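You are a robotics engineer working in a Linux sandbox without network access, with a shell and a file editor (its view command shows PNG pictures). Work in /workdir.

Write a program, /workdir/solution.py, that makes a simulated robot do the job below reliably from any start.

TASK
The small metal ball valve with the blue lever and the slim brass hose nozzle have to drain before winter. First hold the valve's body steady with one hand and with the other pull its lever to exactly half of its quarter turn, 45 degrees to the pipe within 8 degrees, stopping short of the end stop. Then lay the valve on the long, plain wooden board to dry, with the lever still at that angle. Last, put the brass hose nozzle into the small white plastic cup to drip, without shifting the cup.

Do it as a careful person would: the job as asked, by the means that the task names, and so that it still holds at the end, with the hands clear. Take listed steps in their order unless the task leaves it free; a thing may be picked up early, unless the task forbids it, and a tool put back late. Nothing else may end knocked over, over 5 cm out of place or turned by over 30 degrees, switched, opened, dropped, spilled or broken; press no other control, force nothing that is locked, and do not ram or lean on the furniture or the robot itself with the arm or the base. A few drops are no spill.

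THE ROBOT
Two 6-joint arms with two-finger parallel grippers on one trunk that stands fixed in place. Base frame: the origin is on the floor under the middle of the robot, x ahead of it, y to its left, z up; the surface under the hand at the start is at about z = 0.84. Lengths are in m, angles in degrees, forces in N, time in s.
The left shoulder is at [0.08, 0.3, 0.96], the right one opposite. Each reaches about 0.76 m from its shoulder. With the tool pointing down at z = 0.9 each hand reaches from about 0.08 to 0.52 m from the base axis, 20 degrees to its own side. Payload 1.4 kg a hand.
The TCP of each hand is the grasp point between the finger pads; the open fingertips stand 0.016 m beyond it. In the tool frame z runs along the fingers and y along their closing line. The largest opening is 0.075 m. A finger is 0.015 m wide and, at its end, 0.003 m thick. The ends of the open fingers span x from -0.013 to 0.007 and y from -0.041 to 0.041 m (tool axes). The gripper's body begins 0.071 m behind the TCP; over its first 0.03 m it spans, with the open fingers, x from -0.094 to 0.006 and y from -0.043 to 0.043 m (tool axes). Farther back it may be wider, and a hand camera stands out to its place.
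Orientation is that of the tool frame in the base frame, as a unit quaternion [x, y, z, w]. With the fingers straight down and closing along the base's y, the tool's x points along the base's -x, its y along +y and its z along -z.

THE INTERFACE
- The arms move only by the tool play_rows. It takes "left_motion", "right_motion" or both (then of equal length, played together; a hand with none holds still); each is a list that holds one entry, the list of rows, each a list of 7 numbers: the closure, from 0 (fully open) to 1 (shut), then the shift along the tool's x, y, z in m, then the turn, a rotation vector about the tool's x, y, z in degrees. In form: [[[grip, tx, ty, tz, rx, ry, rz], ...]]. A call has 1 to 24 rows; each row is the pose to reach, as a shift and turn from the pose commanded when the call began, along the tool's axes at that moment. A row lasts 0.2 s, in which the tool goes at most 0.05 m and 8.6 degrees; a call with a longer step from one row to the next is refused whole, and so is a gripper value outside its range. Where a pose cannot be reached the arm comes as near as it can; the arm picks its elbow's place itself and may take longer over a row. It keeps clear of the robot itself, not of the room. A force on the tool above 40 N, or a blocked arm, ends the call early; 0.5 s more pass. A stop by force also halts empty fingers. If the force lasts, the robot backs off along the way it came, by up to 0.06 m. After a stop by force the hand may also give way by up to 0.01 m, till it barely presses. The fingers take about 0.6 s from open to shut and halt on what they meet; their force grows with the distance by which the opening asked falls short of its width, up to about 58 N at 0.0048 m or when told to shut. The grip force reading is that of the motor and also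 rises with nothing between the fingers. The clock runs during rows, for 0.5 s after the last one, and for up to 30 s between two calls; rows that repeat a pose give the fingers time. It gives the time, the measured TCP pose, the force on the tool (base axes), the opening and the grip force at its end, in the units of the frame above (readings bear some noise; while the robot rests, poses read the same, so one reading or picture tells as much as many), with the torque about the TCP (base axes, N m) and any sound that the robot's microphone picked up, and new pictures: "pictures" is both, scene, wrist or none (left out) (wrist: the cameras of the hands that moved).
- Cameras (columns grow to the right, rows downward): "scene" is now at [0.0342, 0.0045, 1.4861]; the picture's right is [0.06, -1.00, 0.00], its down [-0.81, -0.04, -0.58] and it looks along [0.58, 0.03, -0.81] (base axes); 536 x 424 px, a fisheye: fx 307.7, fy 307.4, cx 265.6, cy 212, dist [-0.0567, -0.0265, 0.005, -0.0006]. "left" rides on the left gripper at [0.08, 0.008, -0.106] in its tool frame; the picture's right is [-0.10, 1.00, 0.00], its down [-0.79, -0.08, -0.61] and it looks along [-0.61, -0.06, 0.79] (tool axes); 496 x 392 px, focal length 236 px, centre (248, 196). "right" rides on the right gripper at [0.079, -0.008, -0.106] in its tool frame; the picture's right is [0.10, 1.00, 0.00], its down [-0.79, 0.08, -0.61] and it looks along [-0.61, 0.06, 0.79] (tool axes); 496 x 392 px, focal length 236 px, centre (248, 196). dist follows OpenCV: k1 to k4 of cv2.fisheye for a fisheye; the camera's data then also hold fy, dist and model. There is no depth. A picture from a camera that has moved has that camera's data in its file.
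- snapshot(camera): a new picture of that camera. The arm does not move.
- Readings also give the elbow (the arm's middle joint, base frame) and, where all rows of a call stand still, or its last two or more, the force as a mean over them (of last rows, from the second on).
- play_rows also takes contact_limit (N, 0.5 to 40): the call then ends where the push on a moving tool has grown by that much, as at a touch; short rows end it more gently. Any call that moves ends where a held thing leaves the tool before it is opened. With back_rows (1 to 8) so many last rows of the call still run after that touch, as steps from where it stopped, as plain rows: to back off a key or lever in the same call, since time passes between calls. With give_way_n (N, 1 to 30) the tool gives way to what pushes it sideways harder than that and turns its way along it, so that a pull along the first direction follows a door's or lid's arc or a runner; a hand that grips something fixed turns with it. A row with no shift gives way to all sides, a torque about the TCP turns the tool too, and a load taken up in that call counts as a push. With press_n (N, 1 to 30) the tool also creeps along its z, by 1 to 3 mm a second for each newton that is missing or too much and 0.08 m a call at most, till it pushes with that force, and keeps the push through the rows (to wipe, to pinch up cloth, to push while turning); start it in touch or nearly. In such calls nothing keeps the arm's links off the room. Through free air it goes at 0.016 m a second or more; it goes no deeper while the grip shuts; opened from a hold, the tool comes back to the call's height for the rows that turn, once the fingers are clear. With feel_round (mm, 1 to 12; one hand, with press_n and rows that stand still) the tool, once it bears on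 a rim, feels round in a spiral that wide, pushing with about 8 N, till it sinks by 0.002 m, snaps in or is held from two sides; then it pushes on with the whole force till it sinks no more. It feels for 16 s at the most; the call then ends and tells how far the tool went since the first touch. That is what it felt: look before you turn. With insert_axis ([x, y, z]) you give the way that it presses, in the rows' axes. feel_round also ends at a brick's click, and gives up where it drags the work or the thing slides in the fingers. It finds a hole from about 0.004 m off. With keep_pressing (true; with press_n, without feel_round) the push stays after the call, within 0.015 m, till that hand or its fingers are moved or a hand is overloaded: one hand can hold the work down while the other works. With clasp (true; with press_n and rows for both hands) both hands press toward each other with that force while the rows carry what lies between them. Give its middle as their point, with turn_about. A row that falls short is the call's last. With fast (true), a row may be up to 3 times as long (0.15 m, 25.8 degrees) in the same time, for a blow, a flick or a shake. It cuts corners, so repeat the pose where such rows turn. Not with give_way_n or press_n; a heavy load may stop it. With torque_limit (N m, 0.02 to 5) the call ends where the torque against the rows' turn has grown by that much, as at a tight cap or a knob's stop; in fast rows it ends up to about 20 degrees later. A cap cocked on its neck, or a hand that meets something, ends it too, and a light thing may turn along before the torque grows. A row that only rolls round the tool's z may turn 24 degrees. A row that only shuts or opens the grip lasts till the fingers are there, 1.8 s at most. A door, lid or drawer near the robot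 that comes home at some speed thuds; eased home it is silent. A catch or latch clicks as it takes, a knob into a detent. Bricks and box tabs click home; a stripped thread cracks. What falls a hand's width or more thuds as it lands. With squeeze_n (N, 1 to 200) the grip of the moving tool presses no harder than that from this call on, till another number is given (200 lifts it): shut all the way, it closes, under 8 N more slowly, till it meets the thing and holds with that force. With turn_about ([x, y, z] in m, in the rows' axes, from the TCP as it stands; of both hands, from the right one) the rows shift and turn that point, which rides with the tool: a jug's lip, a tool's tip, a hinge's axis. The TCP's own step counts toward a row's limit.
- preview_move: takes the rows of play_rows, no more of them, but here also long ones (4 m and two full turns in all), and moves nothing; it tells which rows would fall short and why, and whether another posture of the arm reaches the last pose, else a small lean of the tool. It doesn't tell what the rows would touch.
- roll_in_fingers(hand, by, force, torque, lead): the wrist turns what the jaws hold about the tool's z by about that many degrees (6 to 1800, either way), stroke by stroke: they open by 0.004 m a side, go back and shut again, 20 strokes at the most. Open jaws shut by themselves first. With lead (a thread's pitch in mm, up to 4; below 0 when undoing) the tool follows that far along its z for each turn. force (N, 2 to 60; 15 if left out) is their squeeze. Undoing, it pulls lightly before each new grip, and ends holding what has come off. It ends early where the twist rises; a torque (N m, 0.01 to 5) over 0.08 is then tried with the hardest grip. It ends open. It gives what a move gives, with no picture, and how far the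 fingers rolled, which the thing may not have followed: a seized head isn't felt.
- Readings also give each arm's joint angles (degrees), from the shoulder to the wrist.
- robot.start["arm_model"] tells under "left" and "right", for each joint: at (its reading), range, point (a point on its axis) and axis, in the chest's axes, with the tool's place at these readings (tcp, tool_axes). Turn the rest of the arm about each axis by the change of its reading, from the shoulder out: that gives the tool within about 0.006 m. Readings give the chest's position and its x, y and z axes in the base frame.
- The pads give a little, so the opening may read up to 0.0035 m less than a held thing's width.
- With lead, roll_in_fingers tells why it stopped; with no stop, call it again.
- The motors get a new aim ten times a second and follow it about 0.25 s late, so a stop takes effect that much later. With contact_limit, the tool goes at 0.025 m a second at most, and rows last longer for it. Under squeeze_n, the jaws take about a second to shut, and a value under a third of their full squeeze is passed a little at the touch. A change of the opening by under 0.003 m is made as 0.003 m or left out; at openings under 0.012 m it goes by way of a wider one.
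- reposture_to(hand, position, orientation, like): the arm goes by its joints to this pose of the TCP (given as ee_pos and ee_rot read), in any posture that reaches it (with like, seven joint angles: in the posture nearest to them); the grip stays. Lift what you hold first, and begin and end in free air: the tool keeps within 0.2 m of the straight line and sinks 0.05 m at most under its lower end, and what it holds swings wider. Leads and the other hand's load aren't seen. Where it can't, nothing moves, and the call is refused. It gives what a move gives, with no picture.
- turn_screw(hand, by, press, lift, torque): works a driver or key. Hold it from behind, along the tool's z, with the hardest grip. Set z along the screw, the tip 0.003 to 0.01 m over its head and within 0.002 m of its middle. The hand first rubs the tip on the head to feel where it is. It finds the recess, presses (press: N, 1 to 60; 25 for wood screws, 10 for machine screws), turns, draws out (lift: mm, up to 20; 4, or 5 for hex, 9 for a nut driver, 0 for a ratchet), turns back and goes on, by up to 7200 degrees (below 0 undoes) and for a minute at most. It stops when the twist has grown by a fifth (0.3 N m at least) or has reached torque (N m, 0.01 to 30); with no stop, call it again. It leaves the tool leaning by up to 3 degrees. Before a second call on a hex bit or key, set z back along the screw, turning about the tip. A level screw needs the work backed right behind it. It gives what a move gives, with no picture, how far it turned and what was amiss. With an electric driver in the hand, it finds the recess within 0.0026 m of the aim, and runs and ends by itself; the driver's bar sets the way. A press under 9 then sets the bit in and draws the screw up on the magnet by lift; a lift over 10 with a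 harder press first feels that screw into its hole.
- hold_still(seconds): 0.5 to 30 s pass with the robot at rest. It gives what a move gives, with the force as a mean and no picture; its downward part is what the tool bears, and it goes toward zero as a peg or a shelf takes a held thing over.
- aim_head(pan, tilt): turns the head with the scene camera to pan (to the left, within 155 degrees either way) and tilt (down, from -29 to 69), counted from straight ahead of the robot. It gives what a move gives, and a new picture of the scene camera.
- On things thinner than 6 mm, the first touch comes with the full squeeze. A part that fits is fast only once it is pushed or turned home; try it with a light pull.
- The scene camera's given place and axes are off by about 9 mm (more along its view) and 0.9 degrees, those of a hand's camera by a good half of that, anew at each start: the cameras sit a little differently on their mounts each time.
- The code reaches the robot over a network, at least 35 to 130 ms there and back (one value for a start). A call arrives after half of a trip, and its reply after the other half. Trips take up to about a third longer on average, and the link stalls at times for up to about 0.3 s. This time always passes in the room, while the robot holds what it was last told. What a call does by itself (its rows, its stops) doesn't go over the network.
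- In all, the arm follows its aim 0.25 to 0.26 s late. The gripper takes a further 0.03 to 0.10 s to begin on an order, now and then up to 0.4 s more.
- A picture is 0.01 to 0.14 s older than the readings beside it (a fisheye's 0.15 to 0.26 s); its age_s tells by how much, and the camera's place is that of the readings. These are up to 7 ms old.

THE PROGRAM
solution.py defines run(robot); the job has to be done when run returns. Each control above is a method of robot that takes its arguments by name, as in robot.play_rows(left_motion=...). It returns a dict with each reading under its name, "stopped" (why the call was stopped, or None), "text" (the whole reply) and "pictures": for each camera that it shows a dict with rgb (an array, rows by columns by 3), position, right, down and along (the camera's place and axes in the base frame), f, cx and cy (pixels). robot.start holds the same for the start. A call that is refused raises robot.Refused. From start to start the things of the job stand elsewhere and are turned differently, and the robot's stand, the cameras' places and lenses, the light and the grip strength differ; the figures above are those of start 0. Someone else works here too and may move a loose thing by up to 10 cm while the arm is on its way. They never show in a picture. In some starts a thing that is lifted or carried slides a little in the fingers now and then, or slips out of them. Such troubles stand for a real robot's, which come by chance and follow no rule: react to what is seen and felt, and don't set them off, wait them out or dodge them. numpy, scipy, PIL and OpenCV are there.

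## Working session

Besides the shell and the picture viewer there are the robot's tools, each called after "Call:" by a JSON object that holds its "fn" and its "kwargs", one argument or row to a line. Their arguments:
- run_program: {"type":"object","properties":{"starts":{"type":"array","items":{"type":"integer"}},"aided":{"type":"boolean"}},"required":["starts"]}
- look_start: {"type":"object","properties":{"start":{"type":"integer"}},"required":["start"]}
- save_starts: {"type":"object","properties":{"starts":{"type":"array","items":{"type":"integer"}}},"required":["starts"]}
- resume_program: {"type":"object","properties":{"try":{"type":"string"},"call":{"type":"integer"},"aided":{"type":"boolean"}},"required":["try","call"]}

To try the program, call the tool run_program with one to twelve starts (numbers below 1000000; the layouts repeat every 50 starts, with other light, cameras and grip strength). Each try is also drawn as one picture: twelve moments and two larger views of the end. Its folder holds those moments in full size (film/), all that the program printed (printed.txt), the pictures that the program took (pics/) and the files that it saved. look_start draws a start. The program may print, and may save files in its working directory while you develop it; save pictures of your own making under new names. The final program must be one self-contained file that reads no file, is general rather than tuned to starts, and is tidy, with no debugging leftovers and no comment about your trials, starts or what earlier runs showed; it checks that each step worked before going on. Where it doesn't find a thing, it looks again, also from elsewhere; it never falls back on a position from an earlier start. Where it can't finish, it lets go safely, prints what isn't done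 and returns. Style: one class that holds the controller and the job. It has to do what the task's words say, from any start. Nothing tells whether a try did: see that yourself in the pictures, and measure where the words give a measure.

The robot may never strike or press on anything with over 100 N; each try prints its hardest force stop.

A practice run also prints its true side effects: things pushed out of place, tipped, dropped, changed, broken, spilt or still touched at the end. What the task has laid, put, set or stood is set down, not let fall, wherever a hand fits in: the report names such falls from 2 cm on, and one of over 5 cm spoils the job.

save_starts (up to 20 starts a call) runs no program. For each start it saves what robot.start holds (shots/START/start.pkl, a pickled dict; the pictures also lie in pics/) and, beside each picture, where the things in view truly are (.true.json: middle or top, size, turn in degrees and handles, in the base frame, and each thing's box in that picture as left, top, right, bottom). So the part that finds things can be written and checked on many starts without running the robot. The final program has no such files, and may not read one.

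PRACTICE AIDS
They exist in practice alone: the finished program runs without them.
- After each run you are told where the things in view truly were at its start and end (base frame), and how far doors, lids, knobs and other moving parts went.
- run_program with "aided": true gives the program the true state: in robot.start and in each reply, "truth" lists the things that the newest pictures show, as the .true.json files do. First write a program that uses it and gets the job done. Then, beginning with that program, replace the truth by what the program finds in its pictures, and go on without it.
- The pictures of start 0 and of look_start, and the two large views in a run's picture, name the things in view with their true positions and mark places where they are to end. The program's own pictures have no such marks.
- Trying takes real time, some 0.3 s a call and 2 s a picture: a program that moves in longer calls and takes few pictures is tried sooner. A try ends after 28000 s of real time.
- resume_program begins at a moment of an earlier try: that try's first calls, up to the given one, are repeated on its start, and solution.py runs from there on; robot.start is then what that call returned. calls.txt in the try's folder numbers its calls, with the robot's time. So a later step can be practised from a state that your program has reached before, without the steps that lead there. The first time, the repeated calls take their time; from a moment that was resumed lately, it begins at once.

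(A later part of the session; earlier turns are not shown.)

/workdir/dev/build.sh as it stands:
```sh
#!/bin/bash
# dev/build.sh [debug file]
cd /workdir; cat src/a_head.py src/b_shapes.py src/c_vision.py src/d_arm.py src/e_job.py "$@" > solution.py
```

Call:
{"fn": "run_program", "kwargs": {
  "starts": [56,122,86,73,77,114,62,120,67,92],
  "aided": true
}}

```text
start 56: the program ran to its end; ended at 807 s after 435 calls; force stops 0; side effects: none; picture: runs/051_start56/film.png
truly, at the start (base frame, m): ball valve middle [0.455, -0.15, 0.862], turned -105.0 degrees; ball valve lever middle [0.451, -0.164, 0.888], turned to 0.0 degrees (shut 90.0, open 0.0); oak shelf board middle [0.43, 0.002, 0.85], turned 166.0 degrees; hose nozzle middle [0.609, -0.082, 0.882], turned -101.0 degrees; mixing cup middle [0.638, 0.05, 0.873], turned 9.0 degrees; chore list middle [0.535, -0.28, 0.84], its own corners [[0.584, -0.206, 0.84], [0.474, -0.215, 0.84], [0.486, -0.355, 0.84], [0.596, -0.345, 0.84]], 100% lying open; trailer hubcap middle [0.44, -0.55, 0.853], turned -90.0 degrees; wheel cloth middle [0.677, -0.447, 0.843], its own corners [[0.746, -0.522, 0.844], [0.749, -0.383, 0.843], [0.611, -0.375, 0.845], [0.608, -0.514, 0.843]], 100% lying open; tin of paste wax middle [0.73, -0.26, 0.853], turned 90.0 degrees; waxing brush middle [0.72, 0.073, 0.882], turned 90.0 degrees; sanding block middle [0.74, -0.1, 0.855], turned 90.0 degrees
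truly, at the end (base frame, m): ball valve middle [0.399, 0.019, 0.882], turned -19.0 degrees; ball valve lever middle [0.405, 0.006, 0.908], turned to 44.9 degrees (shut 90.0, open 0.0); oak shelf board middle [0.403, 0.006, 0.85], turned 163.0 degrees; hose nozzle middle [0.636, 0.054, 0.887], turned 73.0 degrees; mixing cup middle [0.638, 0.05, 0.873], turned 9.0 degrees; trailer hubcap middle [0.44, -0.55, 0.853], turned -90.0 degrees; chore list middle [0.535, -0.28, 0.84], its own corners [[0.584, -0.206, 0.84], [0.474, -0.215, 0.84], [0.486, -0.355, 0.84], [0.596, -0.345, 0.84]], 100% lying open; wheel cloth middle [0.677, -0.447, 0.843], its own corners [[0.746, -0.522, 0.844], [0.749, -0.383, 0.843], [0.611, -0.375, 0.845], [0.608, -0.514, 0.843]], 100% lying open; tin of paste wax middle [0.73, -0.26, 0.853], turned 90.0 degrees
truly, parts that move: ball valve lever turns from 90 (shut) to 0 (open) degrees: 0 at the start, 0 to 44.9 on the way, 44.9 at the end; spray bottle trigger turns from 0 (shut) to 20 (open) degrees: -0 at the start, -0 to -0 on the way, -0 at the end
Done.

start 122: the program ran to its end; ended at 526 s after 291 calls; force stops 0; side effects: none; picture: runs/051_start122/film.png
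truly, at the start (base frame, m): ball valve middle [0.645, -0.135, 0.862], turned -68.0 degrees; ball valve lever middle [0.651, -0.149, 0.888], turned to 0.0 degrees (shut 90.0, open 0.0); oak shelf board middle [0.494, 0.078, 0.85], turned 27.0 degrees; hose nozzle middle [0.617, -0.055, 0.882], turned -70.0 degrees; mixing cup middle [0.698, 0.0, 0.873], turned -149.0 degrees; chore list middle [0.585, -0.33, 0.84], its own corners [[0.634, -0.256, 0.84], [0.524, -0.265, 0.84], [0.536, -0.405, 0.84], [0.646, -0.395, 0.84]], 100% lying open; trailer hubcap middle [0.49, -0.6, 0.853], turned -90.0 degrees; tin of paste wax middle [0.78, -0.31, 0.853], turned 90.0 degrees; wheel cloth middle [0.727, -0.497, 0.843], its own corners [[0.796, -0.572, 0.844], [0.799, -0.433, 0.843], [0.661, -0.425, 0.845], [0.658, -0.564, 0.843]], 100% lying open; sanding block middle [0.79, -0.15, 0.855], turned 90.0 degrees
truly, at the end (base frame, m): ball valve middle [0.502, 0.076, 0.882], turned 27.0 degrees; ball valve lever middle [0.516, 0.071, 0.908], turned to 45.0 degrees (shut 90.0, open 0.0); oak shelf board middle [0.494, 0.078, 0.85], turned 27.0 degrees; hose nozzle middle [0.709, 0.014, 0.887], turned -50.0 degrees; mixing cup middle [0.709, 0.017, 0.873], turned -155.0 degrees; chore list middle [0.585, -0.33, 0.84], its own corners [[0.634, -0.256, 0.84], [0.524, -0.265, 0.84], [0.536, -0.405, 0.84], [0.646, -0.395, 0.84]], 100% lying open; trailer hubcap middle [0.49, -0.6, 0.853], turned -90.0 degrees
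truly, parts that move: ball valve lever turns from 90 (shut) to 0 (open) degrees: 0 at the start, 0 to 45.1 on the way, 45 at the end
Done.

start 86: the program ran to its end; ended at 310 s after 189 calls; force stops 0; side effects: none; picture: runs/051_start86/film.png
truly, at the start (base frame, m): ball valve middle [0.531, -0.087, 0.862], turned 107.0 degrees; ball valve lever middle [0.527, -0.073, 0.888], turned to 0.0 degrees (shut 90.0, open 0.0); oak shelf board middle [0.453, 0.113, 0.85], turned 112.0 degrees; hose nozzle middle [0.617, 0.042, 0.882], turned 6.0 degrees; mixing cup middle [0.656, 0.2, 0.873], turned 88.0 degrees; chore list middle [0.585, -0.28, 0.84], its own corners [[0.634, -0.206, 0.84], [0.524, -0.215, 0.84], [0.536, -0.355, 0.84], [0.646, -0.345, 0.84]], 100% lying open; trailer hubcap middle [0.49, -0.55, 0.853], turned -90.0 degrees; wheel cloth middle [0.727, -0.447, 0.843], its own corners [[0.796, -0.522, 0.844], [0.799, -0.383, 0.843], [0.661, -0.375, 0.845], [0.658, -0.514, 0.843]], 100% lying open; tin of paste wax middle [0.78, -0.26, 0.853], turned 90.0 degrees; sanding block middle [0.79, -0.1, 0.855], turned 90.0 degrees
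truly, at the end (base frame, m): ball valve middle [0.452, 0.109, 0.882], turned 94.0 degrees; ball valve lever middle [0.462, 0.121, 0.908], turned to 44.4 degrees (shut 90.0, open 0.0); oak shelf board middle [0.452, 0.113, 0.85], turned 111.0 degrees; hose nozzle middle [0.656, 0.205, 0.887], turned -166.0 degrees; mixing cup middle [0.656, 0.202, 0.873], turned 86.0 degrees; trailer hubcap middle [0.49, -0.55, 0.853], turned -90.0 degrees; chore list middle [0.585, -0.28, 0.84], its own corners [[0.634, -0.206, 0.84], [0.524, -0.215, 0.84], [0.536, -0.355, 0.84], [0.646, -0.345, 0.84]], 100% lying open; wheel cloth middle [0.727, -0.447, 0.843], its own corners [[0.796, -0.522, 0.844], [0.799, -0.383, 0.843], [0.661, -0.375, 0.845], [0.658, -0.514, 0.843]], 100% lying open
truly, parts that move: ball valve lever turns from 90 (shut) to 0 (open) degrees: 0 at the start, 0 to 44.4 on the way, 44.4 at the end
Done.

start 73: the program ran to its end; ended at 641 s after 369 calls; force stops 0; side effects: none; picture: runs/051_start73/film.png
truly, at the start (base frame, m): ball valve middle [0.55, -0.15, 0.862], turned -159.0 degrees; ball valve lever middle [0.536, -0.155, 0.888], turned to 0.0 degrees (shut 90.0, open 0.0); oak shelf board middle [0.427, 0.02, 0.85], turned -99.0 degrees; hose nozzle middle [0.611, -0.015, 0.882], turned 10.0 degrees; mixing cup middle [0.609, 0.119, 0.873], turned 102.0 degrees; chore list middle [0.585, -0.33, 0.84], its own corners [[0.634, -0.256, 0.84], [0.524, -0.265, 0.84], [0.536, -0.405, 0.84], [0.646, -0.395, 0.84]], 100% lying open; trailer hubcap middle [0.49, -0.6, 0.853], turned -90.0 degrees; tin of paste wax middle [0.78, -0.31, 0.853], turned 90.0 degrees; wheel cloth middle [0.727, -0.497, 0.843],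 its own corners [[0.796, -0.572, 0.844], [0.799, -0.433, 0.843], [0.661, -0.425, 0.845], [0.658, -0.564, 0.843]], 100% lying open; sanding block middle [0.79, -0.15, 0.855], turned 90.0 degrees
truly, at the end (base frame, m): ball valve middle [0.429, 0.024, 0.882], turned 82.0 degrees; ball valve lever middle [0.44, 0.033, 0.908], turned to 44.8 degrees (shut 90.0, open 0.0); oak shelf board middle [0.427, 0.02, 0.85], turned -99.0 degrees; hose nozzle middle [0.614, 0.117, 0.886], turned -92.0 degrees; mixing cup middle [0.609, 0.119, 0.873], turned 102.0 degrees; chore list middle [0.584, -0.329, 0.84], its own corners [[0.636, -0.257, 0.84], [0.526, -0.261, 0.84], [0.532, -0.401, 0.84], [0.641, -0.397, 0.84]], 100% lying open; trailer hubcap middle [0.49, -0.6, 0.853], turned -90.0 degrees
truly, parts that move: ball valve lever turns from 90 (shut) to 0 (open) degrees: 0 at the start, 0 to 44.8 on the way, 44.8 at the end; spray bottle trigger turns from 0 (shut) to 20 (open) degrees: -0 at the start, -0 to -0 on the way, -0 at the end
Done.

start 77: the program ran to its end; ended at 414 s after 253 calls; force stops 0; side effects: none; picture: runs/051_start77/film.png
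truly, at the start (base frame, m): ball valve middle [0.538, -0.153, 0.862], turned -157.0 degrees; ball valve lever middle [0.524, -0.159, 0.888], turned to 0.0 degrees (shut 90.0, open 0.0); oak shelf board middle [0.439, 0.047, 0.85], turned 86.0 degrees; hose nozzle middle [0.654, -0.09, 0.882], turned -24.0 degrees; mixing cup middle [0.561, 0.027, 0.873], turned -160.0 degrees; chore list middle [0.585, -0.33, 0.84], its own corners [[0.634, -0.256, 0.84], [0.524, -0.265, 0.84], [0.536, -0.405, 0.84], [0.646, -0.395, 0.84]], 100% lying open; trailer hubcap middle [0.49, -0.6, 0.853], turned -90.0 degrees; tin of paste wax middle [0.78, -0.31, 0.853], turned 90.0 degrees; wheel cloth middle [0.727, -0.497, 0.843], its own corners [[0.796, -0.572, 0.844], [0.799, -0.433, 0.843], [0.661, -0.425, 0.845], [0.658, -0.564, 0.843]], 100% lying open; sanding block middle [0.79, -0.15, 0.855], turned 90.0 degrees; waxing brush middle [0.77, 0.091, 0.882], turned 90.0 degrees
truly, at the end (base frame, m): ball valve middle [0.442, 0.057, 0.882], turned 88.0 degrees; ball valve lever middle [0.453, 0.067, 0.908], turned to 44.6 degrees (shut 90.0, open 0.0); oak shelf board middle [0.439, 0.047, 0.85], turned 86.0 degrees; hose nozzle middle [0.564, 0.025, 0.887], turned 150.0 degrees; mixing cup middle [0.561, 0.027, 0.873], turned -160.0 degrees; chore list middle [0.585, -0.33, 0.84], its own corners [[0.634, -0.256, 0.84], [0.524, -0.265, 0.84], [0.536, -0.405, 0.84], [0.646, -0.395, 0.84]], 100% lying open; trailer hubcap middle [0.49, -0.6, 0.853], turned -90.0 degrees
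truly, parts that move: ball valve lever turns from 90 (shut) to 0 (open) degrees: 0 at the start, 0 to 44.6 on the way, 44.6 at the end
Done.

start 114: the program ran to its end; ended at 447 s after 265 calls; force stops 0; side effects: none; picture: runs/051_start114/film.png
truly, at the start (base frame, m): ball valve middle [0.594, -0.086, 0.862], turned 120.0 degrees; ball valve lever middle [0.587, -0.073, 0.888], turned to 0.0 degrees (shut 90.0, open 0.0); oak shelf board middle [0.498, 0.093, 0.85], turned -178.0 degrees; hose nozzle middle [0.622, 0.004, 0.882], turned 17.0 degrees; mixing cup middle [0.568, 0.202, 0.873], turned 9.0 degrees; chore list middle [0.585, -0.28, 0.84], its own corners [[0.634, -0.206, 0.84], [0.524, -0.215, 0.84], [0.536, -0.355, 0.84], [0.646, -0.345, 0.84]], 100% lying open; trailer hubcap middle [0.49, -0.55, 0.853], turned -90.0 degrees; wheel cloth middle [0.727, -0.447, 0.843], its own corners [[0.796, -0.522, 0.844], [0.799, -0.383, 0.843], [0.661, -0.375, 0.845], [0.658, -0.514, 0.843]], 100% lying open; tin of paste wax middle [0.78, -0.26, 0.853], turned 90.0 degrees; waxing brush middle [0.77, 0.142, 0.882], turned 90.0 degrees; sanding block middle [0.79, -0.1, 0.855], turned 90.0 degrees
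truly, at the end (base frame, m): ball valve middle [0.493, 0.092, 0.882], turned 1.0 degrees; ball valve lever middle [0.504, 0.082, 0.908], turned to 45.3 degrees (shut 90.0, open 0.0); oak shelf board middle [0.498, 0.094, 0.85], turned -178.0 degrees; hose nozzle middle [0.572, 0.204, 0.887], turned 117.0 degrees; mixing cup middle [0.568, 0.203, 0.873], turned 8.0 degrees; trailer hubcap middle [0.49, -0.55, 0.853], turned -90.0 degrees; chore list middle [0.585, -0.28, 0.84], its own corners [[0.634, -0.206, 0.84], [0.524, -0.215, 0.84], [0.536, -0.355, 0.84], [0.646, -0.345, 0.84]], 100% lying open; wheel cloth middle [0.727, -0.447, 0.843], its own corners [[0.796, -0.522, 0.844], [0.799, -0.383, 0.843], [0.661, -0.375, 0.845], [0.658, -0.514, 0.843]], 100% lying open
truly, parts that move: ball valve lever turns from 90 (shut) to 0 (open) degrees: 0 at the start, 0 to 45.3 on the way, 45.3 at the end
Done.

start 62: the program ran to its end; ended at 336 s after 212 calls; force stops 0; side effects: none; picture: runs/051_start62/film.png
truly, at the start (base frame, m): ball valve middle [0.587, -0.053, 0.862], turned -49.0 degrees; ball valve lever middle [0.597, -0.064, 0.888], turned to 0.0 degrees (shut 90.0, open 0.0); oak shelf board middle [0.458, 0.151, 0.85], turned 97.0 degrees; hose nozzle middle [0.637, 0.022, 0.882], turned 42.0 degrees; mixing cup middle [0.628, 0.172, 0.873], turned 96.0 degrees; chore list middle [0.585, -0.28, 0.84], its own corners [[0.634, -0.206, 0.84], [0.524, -0.215, 0.84], [0.536, -0.355, 0.84], [0.646, -0.345, 0.84]], 100% lying open; trailer hubcap middle [0.49, -0.55, 0.853], turned -90.0 degrees; wheel cloth middle [0.727, -0.447, 0.843], its own corners [[0.796, -0.522, 0.844], [0.799, -0.383, 0.843], [0.661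, -0.375, 0.845], [0.658, -0.514, 0.843]], 100% lying open; tin of paste wax middle [0.78, -0.26, 0.853], turned 90.0 degrees; waxing brush middle [0.77, 0.147, 0.882], turned 90.0 degrees; sanding block middle [0.79, -0.1, 0.855], turned 90.0 degrees
truly, at the end (base frame, m): ball valve middle [0.456, 0.156, 0.882], turned 96.0 degrees; ball valve lever middle [0.465, 0.167, 0.908], turned to 45.5 degrees (shut 90.0, open 0.0); oak shelf board middle [0.458, 0.151, 0.85], turned 97.0 degrees; hose nozzle middle [0.621, 0.173, 0.886], turned -138.0 degrees; mixing cup middle [0.628, 0.172, 0.873], turned 96.0 degrees; trailer hubcap middle [0.49, -0.55, 0.853], turned -90.0 degrees; chore list middle [0.585, -0.28, 0.84], its own corners [[0.634, -0.206, 0.84], [0.524, -0.215, 0.84], [0.536, -0.355, 0.84], [0.646, -0.345, 0.84]], 100% lying open; wheel cloth middle [0.727, -0.447, 0.843], its own corners [[0.796, -0.522, 0.844], [0.799, -0.383, 0.843], [0.661, -0.375, 0.845], [0.658, -0.514, 0.843]], 100% lying open
truly, parts that move: ball valve lever turns from 90 (shut) to 0 (open) degrees: 0 at the start, 0 to 45.5 on the way, 45.5 at the end
Done.

start 120: the program ran to its end; ended at 364 s after 213 calls; force stops 0; side effects: none; picture: runs/051_start120/film.png
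truly, at the start (base frame, m): ball valve middle [0.513, -0.108, 0.862], turned 55.0 degrees; ball valve lever middle [0.522, -0.096, 0.888], turned to 0.0 degrees (shut 90.0, open 0.0); oak shelf board middle [0.471, 0.032, 0.85], turned -173.0 degrees; hose nozzle middle [0.664, -0.053, 0.882], turned -99.0 degrees; mixing cup middle [0.621, 0.173, 0.873], turned 57.0 degrees; chore list middle [0.585, -0.28, 0.84], its own corners [[0.634, -0.206, 0.84], [0.524, -0.215, 0.84], [0.536, -0.355, 0.84], [0.646, -0.345, 0.84]], 100% lying open; trailer hubcap middle [0.49, -0.55, 0.853], turned -90.0 degrees; wheel cloth middle [0.727, -0.447, 0.843], its own corners [[0.796, -0.522, 0.844], [0.799, -0.383, 0.843], [0.661, -0.375, 0.845], [0.658, -0.514, 0.843]], 100% lying open; tin of paste wax middle [0.78, -0.26, 0.853], turned 90.0 degrees; waxing brush middle [0.743, 0.107, 0.882], turned 90.0 degrees; sanding block middle [0.79, -0.1, 0.855], turned 90.0 degrees
truly, at the end (base frame, m): ball valve middle [0.466, 0.037, 0.882], turned -1.0 degrees; ball valve lever middle [0.476, 0.026, 0.908], turned to 46.0 degrees (shut 90.0, open 0.0); oak shelf board middle [0.471, 0.032, 0.85], turned -173.0 degrees; hose nozzle middle [0.627, 0.182, 0.887], turned 171.0 degrees; mixing cup middle [0.621, 0.173, 0.873], turned 57.0 degrees; trailer hubcap middle [0.49, -0.55, 0.853], turned -90.0 degrees; chore list middle [0.585, -0.28, 0.84], its own corners [[0.634, -0.206, 0.84], [0.524, -0.215, 0.84], [0.536, -0.355, 0.84], [0.646, -0.345, 0.84]], 100% lying open; wheel cloth middle [0.727, -0.447, 0.843], its own corners [[0.796, -0.522, 0.844], [0.799, -0.383, 0.843], [0.661, -0.375, 0.845], [0.658, -0.514, 0.843]], 100% lying open
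truly, parts that move: ball valve lever turns from 90 (shut) to 0 (open) degrees: 0 at the start, 0 to 46 on the way, 46 at the end
Done.

start 67: the program ran to its end; ended at 402 s after 248 calls; force stops 0; side effects: none; picture: runs/051_start67/film.png
truly, at the start (base frame, m): ball valve middle [0.58, -0.082, 0.862], turned -53.0 degrees; ball valve lever middle [0.589, -0.094, 0.888], turned to 0.0 degrees (shut 90.0, open 0.0); oak shelf board middle [0.385, 0.046, 0.85], turned 78.0 degrees; hose nozzle middle [0.667, 0.04, 0.882], turned -49.0 degrees; mixing cup middle [0.578, 0.188, 0.873], turned -154.0 degrees; chore list middle [0.485, -0.28, 0.84], its own corners [[0.534, -0.206, 0.84], [0.424, -0.215, 0.84], [0.436, -0.355, 0.84], [0.546, -0.345, 0.84]], 100% lying open; trailer hubcap middle [0.39, -0.55, 0.853], turned -90.0 degrees; wheel cloth middle [0.627, -0.447, 0.843], its own corners [[0.696, -0.522, 0.844], [0.699, -0.383, 0.843], [0.561, -0.375, 0.845], [0.558, -0.514, 0.843]], 100% lying open; tin of paste wax middle [0.68, -0.26, 0.853], turned 90.0 degrees; sanding block middle [0.69, -0.1, 0.855], turned 90.0 degrees; waxing brush middle [0.753, 0.107, 0.882], turned 90.0 degrees; spray bottle middle [0.7, -0.6, 0.975], turned -70.0 degrees; spray bottle trigger middle [0.687, -0.566, 1.065], turned to -0.0 degrees (shut 0.0, open 20.0)
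truly, at the end (base frame, m): ball valve middle [0.393, 0.053, 0.882], turned 76.0 degrees; ball valve lever middle [0.405, 0.061, 0.908], turned to 44.8 degrees (shut 90.0, open 0.0); oak shelf board middle [0.385, 0.046, 0.85], turned 77.0 degrees; hose nozzle middle [0.586, 0.191, 0.886], turned 78.0 degrees; mixing cup middle [0.578, 0.188, 0.873], turned -154.0 degrees; chore list middle [0.485, -0.28, 0.84], its own corners [[0.534, -0.206, 0.84], [0.424, -0.215, 0.84], [0.436, -0.355, 0.84], [0.546, -0.345, 0.84]], 100% lying open; trailer hubcap middle [0.39, -0.55, 0.853], turned -90.0 degrees; wheel cloth middle [0.627, -0.447, 0.843], its own corners [[0.696, -0.522, 0.844], [0.699, -0.383, 0.843], [0.561, -0.375, 0.845], [0.558, -0.514, 0.843]], 100% lying open; tin of paste wax middle [0.68, -0.26, 0.853], turned 90.0 degrees; spray bottle trigger middle [0.687, -0.566, 1.065], turned to -0.0 degrees (shut 0.0, open 20.0); spray bottle middle [0.7, -0.6, 0.975], turned -70.0 degrees
truly, parts that move: ball valve lever turns from 90 (shut) to 0 (open) degrees: 0 at the start, 0 to 44.8 on the way, 44.8 at the end; spray bottle trigger turns from 0 (shut) to 20 (open) degrees: -0 at the start, -0 to -0 on the way, -0 at the end; second garage door section turns from -4 (shut) to 100 (open) degrees: 0 at the start, 0 to 0 on the way, 0 at the end
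Done.

start 92: the program ran to its end; ended at 806 s after 406 calls; force stops 0; side effects: sanding block was pushed out of place; picture: runs/051_start92/film.png
truly, at the start (base frame, m): ball valve middle [0.58, -0.068, 0.862], turned -87.0 degrees; ball valve lever middle [0.581, -0.083, 0.888], turned to 0.0 degrees (shut 90.0, open 0.0); oak shelf board middle [0.392, 0.008, 0.85], turned 74.0 degrees; hose nozzle middle [0.661, -0.002, 0.882], turned 158.0 degrees; mixing cup middle [0.582, 0.045, 0.873], turned -55.0 degrees; chore list middle [0.485, -0.28, 0.84], its own corners [[0.534, -0.206, 0.84], [0.424, -0.215, 0.84], [0.436, -0.355, 0.84], [0.546, -0.345, 0.84]], 100% lying open; trailer hubcap middle [0.39, -0.55, 0.853], turned -90.0 degrees; wheel cloth middle [0.627, -0.447, 0.843], its own corners [[0.696, -0.522, 0.844], [0.699, -0.383, 0.843], [0.561, -0.375, 0.845], [0.558, -0.514, 0.843]], 100% lying open; tin of paste wax middle [0.68, -0.26, 0.853], turned 90.0 degrees; sanding block middle [0.69, -0.1, 0.855], turned 90.0 degrees; waxing brush middle [0.751, 0.107, 0.882], turned 90.0 degrees; spray bottle middle [0.7, -0.6, 0.975], turned -70.0 degrees; spray bottle trigger middle [0.687, -0.566, 1.065], turned to -0.0 degrees (shut 0.0, open 20.0)
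truly, at the end (base frame, m): ball valve middle [0.4, 0.013, 0.882], turned 76.0 degrees; ball valve lever middle [0.413, 0.021, 0.908], turned to 44.1 degrees (shut 90.0, open 0.0); oak shelf board middle [0.392, 0.008, 0.85], turned 74.0 degrees; hose nozzle middle [0.744, 0.001, 0.85], turned 83.0 degrees; mixing cup middle [0.582, 0.045, 0.873], turned -55.0 degrees; chore list middle [0.485, -0.28, 0.84], its own corners [[0.534, -0.206, 0.84], [0.424, -0.215, 0.84], [0.436, -0.355, 0.84], [0.546, -0.345, 0.84]], 100% lying open; trailer hubcap middle [0.39, -0.55, 0.853], turned -90.0 degrees; wheel cloth middle [0.627, -0.447, 0.843], its own corners [[0.696, -0.522, 0.844], [0.699, -0.383, 0.843], [0.561, -0.375, 0.845], [0.558, -0.514, 0.843]], 100% lying open; tin of paste wax middle [0.68, -0.26, 0.853], turned 90.0 degrees; spray bottle trigger middle [0.687, -0.566, 1.065], turned to -0.0 degrees (shut 0.0, open 20.0); spray bottle middle [0.7, -0.6, 0.975], turned -70.0 degrees
truly, parts that move: ball valve lever turns from 90 (shut) to 0 (open) degrees: 0 at the start, 0 to 44.1 on the way, 44.1 at the end; spray bottle trigger turns from 0 (shut) to 20 (open) degrees: -0 at the start, -0 to -0 on the way, -0 at the end; second garage door section turns from -4 (shut) to 100 (open) degrees: 0 at the start, 0 to 0 on the way, 0 at the end
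Not done: putting the nozzle into the cup (the nozzle is out of reach).
```

```bash
cd /workdir && python3 dev/sum.py 051 | sed 's/take:v[^!~]*L-\?[0-9]\+\/[0-9.]\+ h[^ ]* [^ ]* [^ ]* [^ ]* rel([^)]*)/V/' | cut -c1-420
```

```text
051_start114 Done. cup 1
   NUDGE V take:n,l,c0.10,o75,D h[3 1 61|54 w17] ~~ DROP at row 1 
   !193 stand_nozzle/find_cup: the nozzle slipped
   take:n,r,c4.69,o52,- 
   !244 pick/take/check_hold: the nozzle is not where it was
   rel(z0.85 t97) take:n,r,c5.27,o52,- h[-6 1 5|-57 w29] h[-6 1 5|-58 w29] rel(z0.851 t98) take:n,l,c1.84,o75,D h[-9 -1 58|62 w19] h[-10 0 58|63 w18] rel(z0.887 t3)
051_start120 Done. cup 0
   V take:n,r,c3.06,o75,- h[1 0 65|54 w17] ~~ DROP at row 1 
   !183 drain_nozzle: the nozzle slipped
   take:n,r,c6.25,o40,- h[-8 4 7|-46 w29] h[-9 4 7|-47 w29] rel(z0.857 t94) take:n,l,c5.65,o52,D h[-9 1 56|69 w19] h[-9 1 57|67 w19] rel(z0.888 t8)
051_start122 Done. cup 20
   NUDGE take:v,r,c3.18,o75,- h[31 0 25|46 w26] rel(z0.864 t5) take:v,r,c0.26,o75,D 
   !113 pick/take: the valve is not where it was
   V take:n,r,c1.02,o75,D h[4 1 65|60 w15] ~~ DROP at row 1 
   !269 stand_nozzle/find_cup: the nozzle slipped
   take:n,r,c4.54,o52,- h[-8 -2 8|27 w29] h[-6 -2 10|39 w28] rel(z0.851 t96) take:n,r,c6.10,o75,- h[-1 0 25|78 w26] rel(z0.85 t98) take:n,r,c4.61,o75,D h[-8 0 56|63 w19] h[-9 0 57|60 w19] rel(z0.892 t4)
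051_start56 Done. cup 0
   take:v,r,c3.00,o75,- h[34 0 22|36 w26] h[32 0 21|44 w26] rel(z0.864 t7) take:v,r,c0.25,o75,D 
   !100 pick/take/relocate: the valve is not where it was
   V take:n,l,c0.82,o75,D h[-1 1 63|54 w16] ~~ DROP at row 1 
   !262 stand_nozzle/find_cup: the nozzle slipped
   take:n,r,c5.42,o40,- h[-9 1 18|29 w27] h[-5 0 20|43 w27] ~the arm can't take that pose 
   !347 set_down: the nozzle does not come to rest
   rel(z0.851 t98) take:n,r,c6.56,o75,- ~~ STOP stopped in row 7 (rig 
   !426 pick/take: the nozzle slipped
   take:n,r,c5.52,o75,- h[-11 3 40|39 w22] h[-10 0 39|42 w22] rel(z0.853 t92) take:n,r,c4.66,o75,D h[-7 1 56|82 w18] ~~ STOP stopped in row 11 (ri 
   !546 stand_nozzle/find_cup/travel: the nozzle slipped
   take:n,r,c3.03,o75,- h[-2 0 24|74 w27] h[-2 0 25|74 w27] ~~ STOP stopped in row 2 (rig 
   !600 settle: the nozzle slipped
   take:n,r,c3.10,o75,- h[-2 1 39|-87 w25] h[-2 0 40|-88 w24] rel(z0.853 t101) take:n,l,c1.95,o75,D h[-10 0 57|62 w19] h[-14 0 61|59 w18] rel(z0.887 t4)
051_start62 Done. cup 0
   V take:n,l,c0.03,o75,D h[-2 1 59|47 w19] ~~ DROP at row 1 
   !161 stand_nozzle/find_cup: the nozzle slipped
   take:n,l,c4.09,o75,- 
   !200 pick/take: the nozzle is not where it was
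   take:n,l,c4.82,o75,- h[-1 0 -1|-54 w27] h[-1 0 -1|-53 w27] rel(z0.85 t98) take:n,l,c1.87,o75,D h[-10 0 59|64 w18] h[-10 1 60|59 w18] rel(z0.888 t6)
051_start67 Done. cup 0
   take:v,r,c1.41,o75,D h[-34 0 17|42 w26] ~~ STOP stopped in row 4 (rig 
   !51 set_lever/present_valve/travel: the valve slipped
   V take:n,l,c0.22,o75,D h[1 -1 55|56 w19] ~~ DROP at row 2 
   !268 stand_nozzle/find_cup: the nozzle slipped
   take:n,l,c3.90,o52,- h[-5 1 21|-61 w28] h[-5 1 21|-62 w28] rel(z0.85 t98) take:n,l,c2.77,o52,D h[-9 0 58|65 w18] h[-9 0 58|67 w18] rel(z0.887 t4)
051_start73 Done. cup 0
   take:v,r,c3.00,o75,- h[30 0 21|38 w26] h[31 0 22|38 w26] rel(z0.863 t3) take:v,r,c0.15,o75,D h[-29 0 22|32 w26] ~~ STOP stopped in row 6 (rig 
   !109 set_lever/present_valve/travel: the valve slipped
   V take:n,l,c0.03,o75,D h[0 0 63|48 w17] ~~ DROP at row 1 
   !411 stand_nozzle/find_cup: the nozzle slipped
   take:n,l,c3.84,o52,- h[-9 2 31|-71 w26] h[-8 2 29|-70 w26] rel(z0.851 t98) take:n,r,c6.15,o52,- h[-3 -1 24|-44 w27] h[-9 -1 23|-49 w27] rel(z0.851 t99) take:n,r,c3.31,o75,D h[-9 1 55|74 w19] h[-9 0 56|73 w18] rel(z0.888 t10)
051_start77 Done. cup 0
   take:v,r,c3.00,o75,- 
   !32 pick/take/relocate: the valve is not where it was
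   V take:n,r,c0.02,o75,D h[2 1 60|46 w18] ~~ DROP at row 1 
   !269 stand_nozzle/find_cup: the nozzle slipped
   take:n,r,c3.40,o75,- h[-3 0 24|-65 w27] h[-2 0 22|-64 w27] rel(z0.85 t98) take:n,r,c1.77,o75,D h[-7 -1 55|64 w19] h[-7 -1 55|63 w19] rel(z0.888 t10)
051_start86 Done. cup 2
   V take:n,l,c0.03,o75,D h[2 0 61|48 w17] ~~ DROP at row 1 
   !173 stand_nozzle/find_cup: the nozzle slipped
   take:n,l,c7.78,o52,- h[-9 -4 8|-54 w29] h[-9 -4 6|-53 w29] rel(z0.851 t99) take:n,l,c1.89,o75,D h[-10 0 57|64 w19] h[-11 0 58|61 w19] rel(z0.888 t4)
051_start92 Not done cup 0
   take:v,r,c3.46,o75,- 
   !31 pick/take: the valve is not where it was
   take:v,r,c3.45,o75,- h[30 0 19|46 w26] rel(z0.864 t6) take:v,r,c0.38,o75,D h[-28 0 18|20 w26] ~~ STOP stopped in row 7 (rig 
   !133 set_lever/present_valve/travel: the valve slipped
   V take:n,r,c1.52,o40,D ~~ STOP stopped in row 3 (rig 
   !335 pick/take/settle: the nozzle slipped
   
   !370 pick: the nozzle is out of reach
   take:n,r,c27.92,o75,- 
   !416 pick/take: the hand does not get to the nozzle
   ~joint 4 at its end  HOP 
   !450 pick: the nozzle is out of reach
   
   !480 pick: the nozzle is out of reach
   
   !510 pick: the nozzle is out of reach
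   
   !540 pick: the nozzle is out of reach
   
   !570 pick: the nozzle is out of reach
   
   !600 pick: the nozzle is out of reach
   
   !630 pick: the nozzle is out of reach
  
```

```bash
cd /workdir && grep -n "TRUE mixing cup" runs/051_start122/log.txt; n=$(grep -n "TRUE mixing cup" runs/051_start122/log.txt | sed -n 2p | cut -d: -f1); sed -n "$((n-26)),$((n+12))p" runs/051_start122/log.txt | sed 's/^ *//' | cut -c1-150; echo; grep -n "TRUE oak" runs/051_start56/log.txt
```

```text
5:   TRUE mixing cup ([0.698, 0.0, 0.873], -149.0, 0)
267:       TRUE mixing cup ([0.709, 0.019, 0.873], -154.0, 0)
470:         TRUE mixing cup ([0.709, 0.018, 0.873], -154.0, 0)
479:         TRUE mixing cup ([0.708, 0.017, 0.873], -154.0, 0)
482:       TRUE mixing cup ([0.709, 0.017, 0.873], -155.0, 0)
fit46 nozzle 0.58 [622 -51 839|0 0 1] d [5, 4, -1]
= find [622 -51 839|0 0 1]
head_error [-0.007, 0.0, 0.0] [622 -51 840|0 0 0]
choose_grasp <nozzle right c1.02 o75 D [0 0 63|-170 60 180]>
> take <nozzle right c1.02 o75 D [0 0 63|-170 60 180]> [622 -51 839|0 0 1] t=239 #144
travel r [579 -59 942|-171 60 179] miss [-5, 0, -5] clear 31 #145 F [-7, -3, 0]
fit47 nozzle 0.61 [628 -53 838|0 0 0] d [6, -2, -1]
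head_error [-0.014, 0.002, 0.0] [628 -53 840|0 0 0]
settle r [607 -57 913|-170 60 180] miss [0, 0, 0] clear 19 #147 F [-7, -4, 0]
fit48 nozzle 0.63 [619 -54 842|0 0 0] d [-9, -1, 4]
head_error [-0.004, 0.003, 0.0] [619 -54 840|0 0 0]
settle r [619 -54 905|-170 60 179] miss [0, 0, -1] clear 20 #149 F [-7, -2, 1]
fit49 nozzle 0.63 [619 -54 842|0 0 0] d [0, 0, 0]
head_error [-0.004, 0.003, 0.0] [619 -54 840|0 0 0]
settle r [619 -54 905|-171 60 179] miss [0, 0, -1] clear 20 #150 F [-7, -2, 1]
TRUE hose nozzle ([0.617, -0.055, 0.883], -70.0, 0)
grip r 0.0158 7.4
grip r 0.0152 54.7
TRUE hose nozzle ([0.611, -0.058, 0.904], -70.0, 4)
TRUE hose nozzle ([0.617, -0.055, 0.931], -70.0, 1)
settle r [623 -53 957|-171 60 178] miss [-1, 1, 0] clear 39 #154 F [7, 4, -2]
fit50 nozzle 0.53 [617 -53 892|0 0 0] d [-4, -1, -2]
hold [4 1 65|-170 60 179] 0.0152
> stand_nozzle t=253 #155
~ DROP at row 1
TRUE hose nozzle ([0.685, -0.042, 0.851], -83.0, 97)
TRUE mixing cup ([0.709, 0.019, 0.873], -154.0, 0)
TRUE hose nozzle ([0.685, -0.042, 0.85], -82.0, 98)
! drain_nozzle/stand_nozzle/find_cup: RuntimeError('the nozzle slipped')
> recover t=257 #158
grip r 0.0399 0.1
travel r [330 -360 1030|180 10 180] miss [-4, 1, 4] clear 176 #162 F [6, -1, 4]
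> drain_nozzle t=267 #162
> nozzle_in_cup t=267 #162
> survey cup t=267 #162
fit51 cup 0.69 [713 20 841|0 0 0] d [-37, 20, 1]
fit52 cup 0.69 [712 20 841|36 0 0] d [11, 19, 1]
board[500 77 840|27 0 0] cup[713 20 840|36 0 0] valve[506 77 860|29 0 0] nozzle[624 -61 840|3 0 0]
= nozzle_in_cup False

3:   TRUE oak shelf board ([0.43, 0.002, 0.85], 166.0, 0)
302:         TRUE oak shelf board ([0.43, 0.003, 0.85], 166.0, 0)
303:         TRUE oak shelf board ([0.43, 0.003, 0.85], 167.0, 0)
306:         TRUE oak shelf board ([0.422, 0.003, 0.85], 165.0, 0)
315:         TRUE oak shelf board ([0.41, 0.005, 0.85], 163.0, 0)
417:         TRUE oak shelf board ([0.409, 0.005, 0.85], 163.0, 0)
424:         TRUE oak shelf board ([0.406, 0.006, 0.85], 163.0, 0)
468:         TRUE oak shelf board ([0.405, 0.006, 0.85], 163.0, 0)
473:         TRUE oak shelf board ([0.403, 0.006, 0.85], 163.0, 0)
```

```bash
cd /workdir && dev/build.sh && cp -r src dev/src_v10 && cp solution.py dev/clean_v10.py && awk 'length>120' solution.py | wc -l; python3 -m pyflakes solution.py 2>&1 | head; grep -n "open(\|pickle\|truth\|print(" solution.py; wc -l solution.py; python3 -c "import solution"
```

```text
0
python3.13: No module named pyflakes
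1388:                print(f"Not done: {'; '.join(list(steps)[number:])} ({trouble}).")
1390:        print("Done.")
1394 solution.py
```

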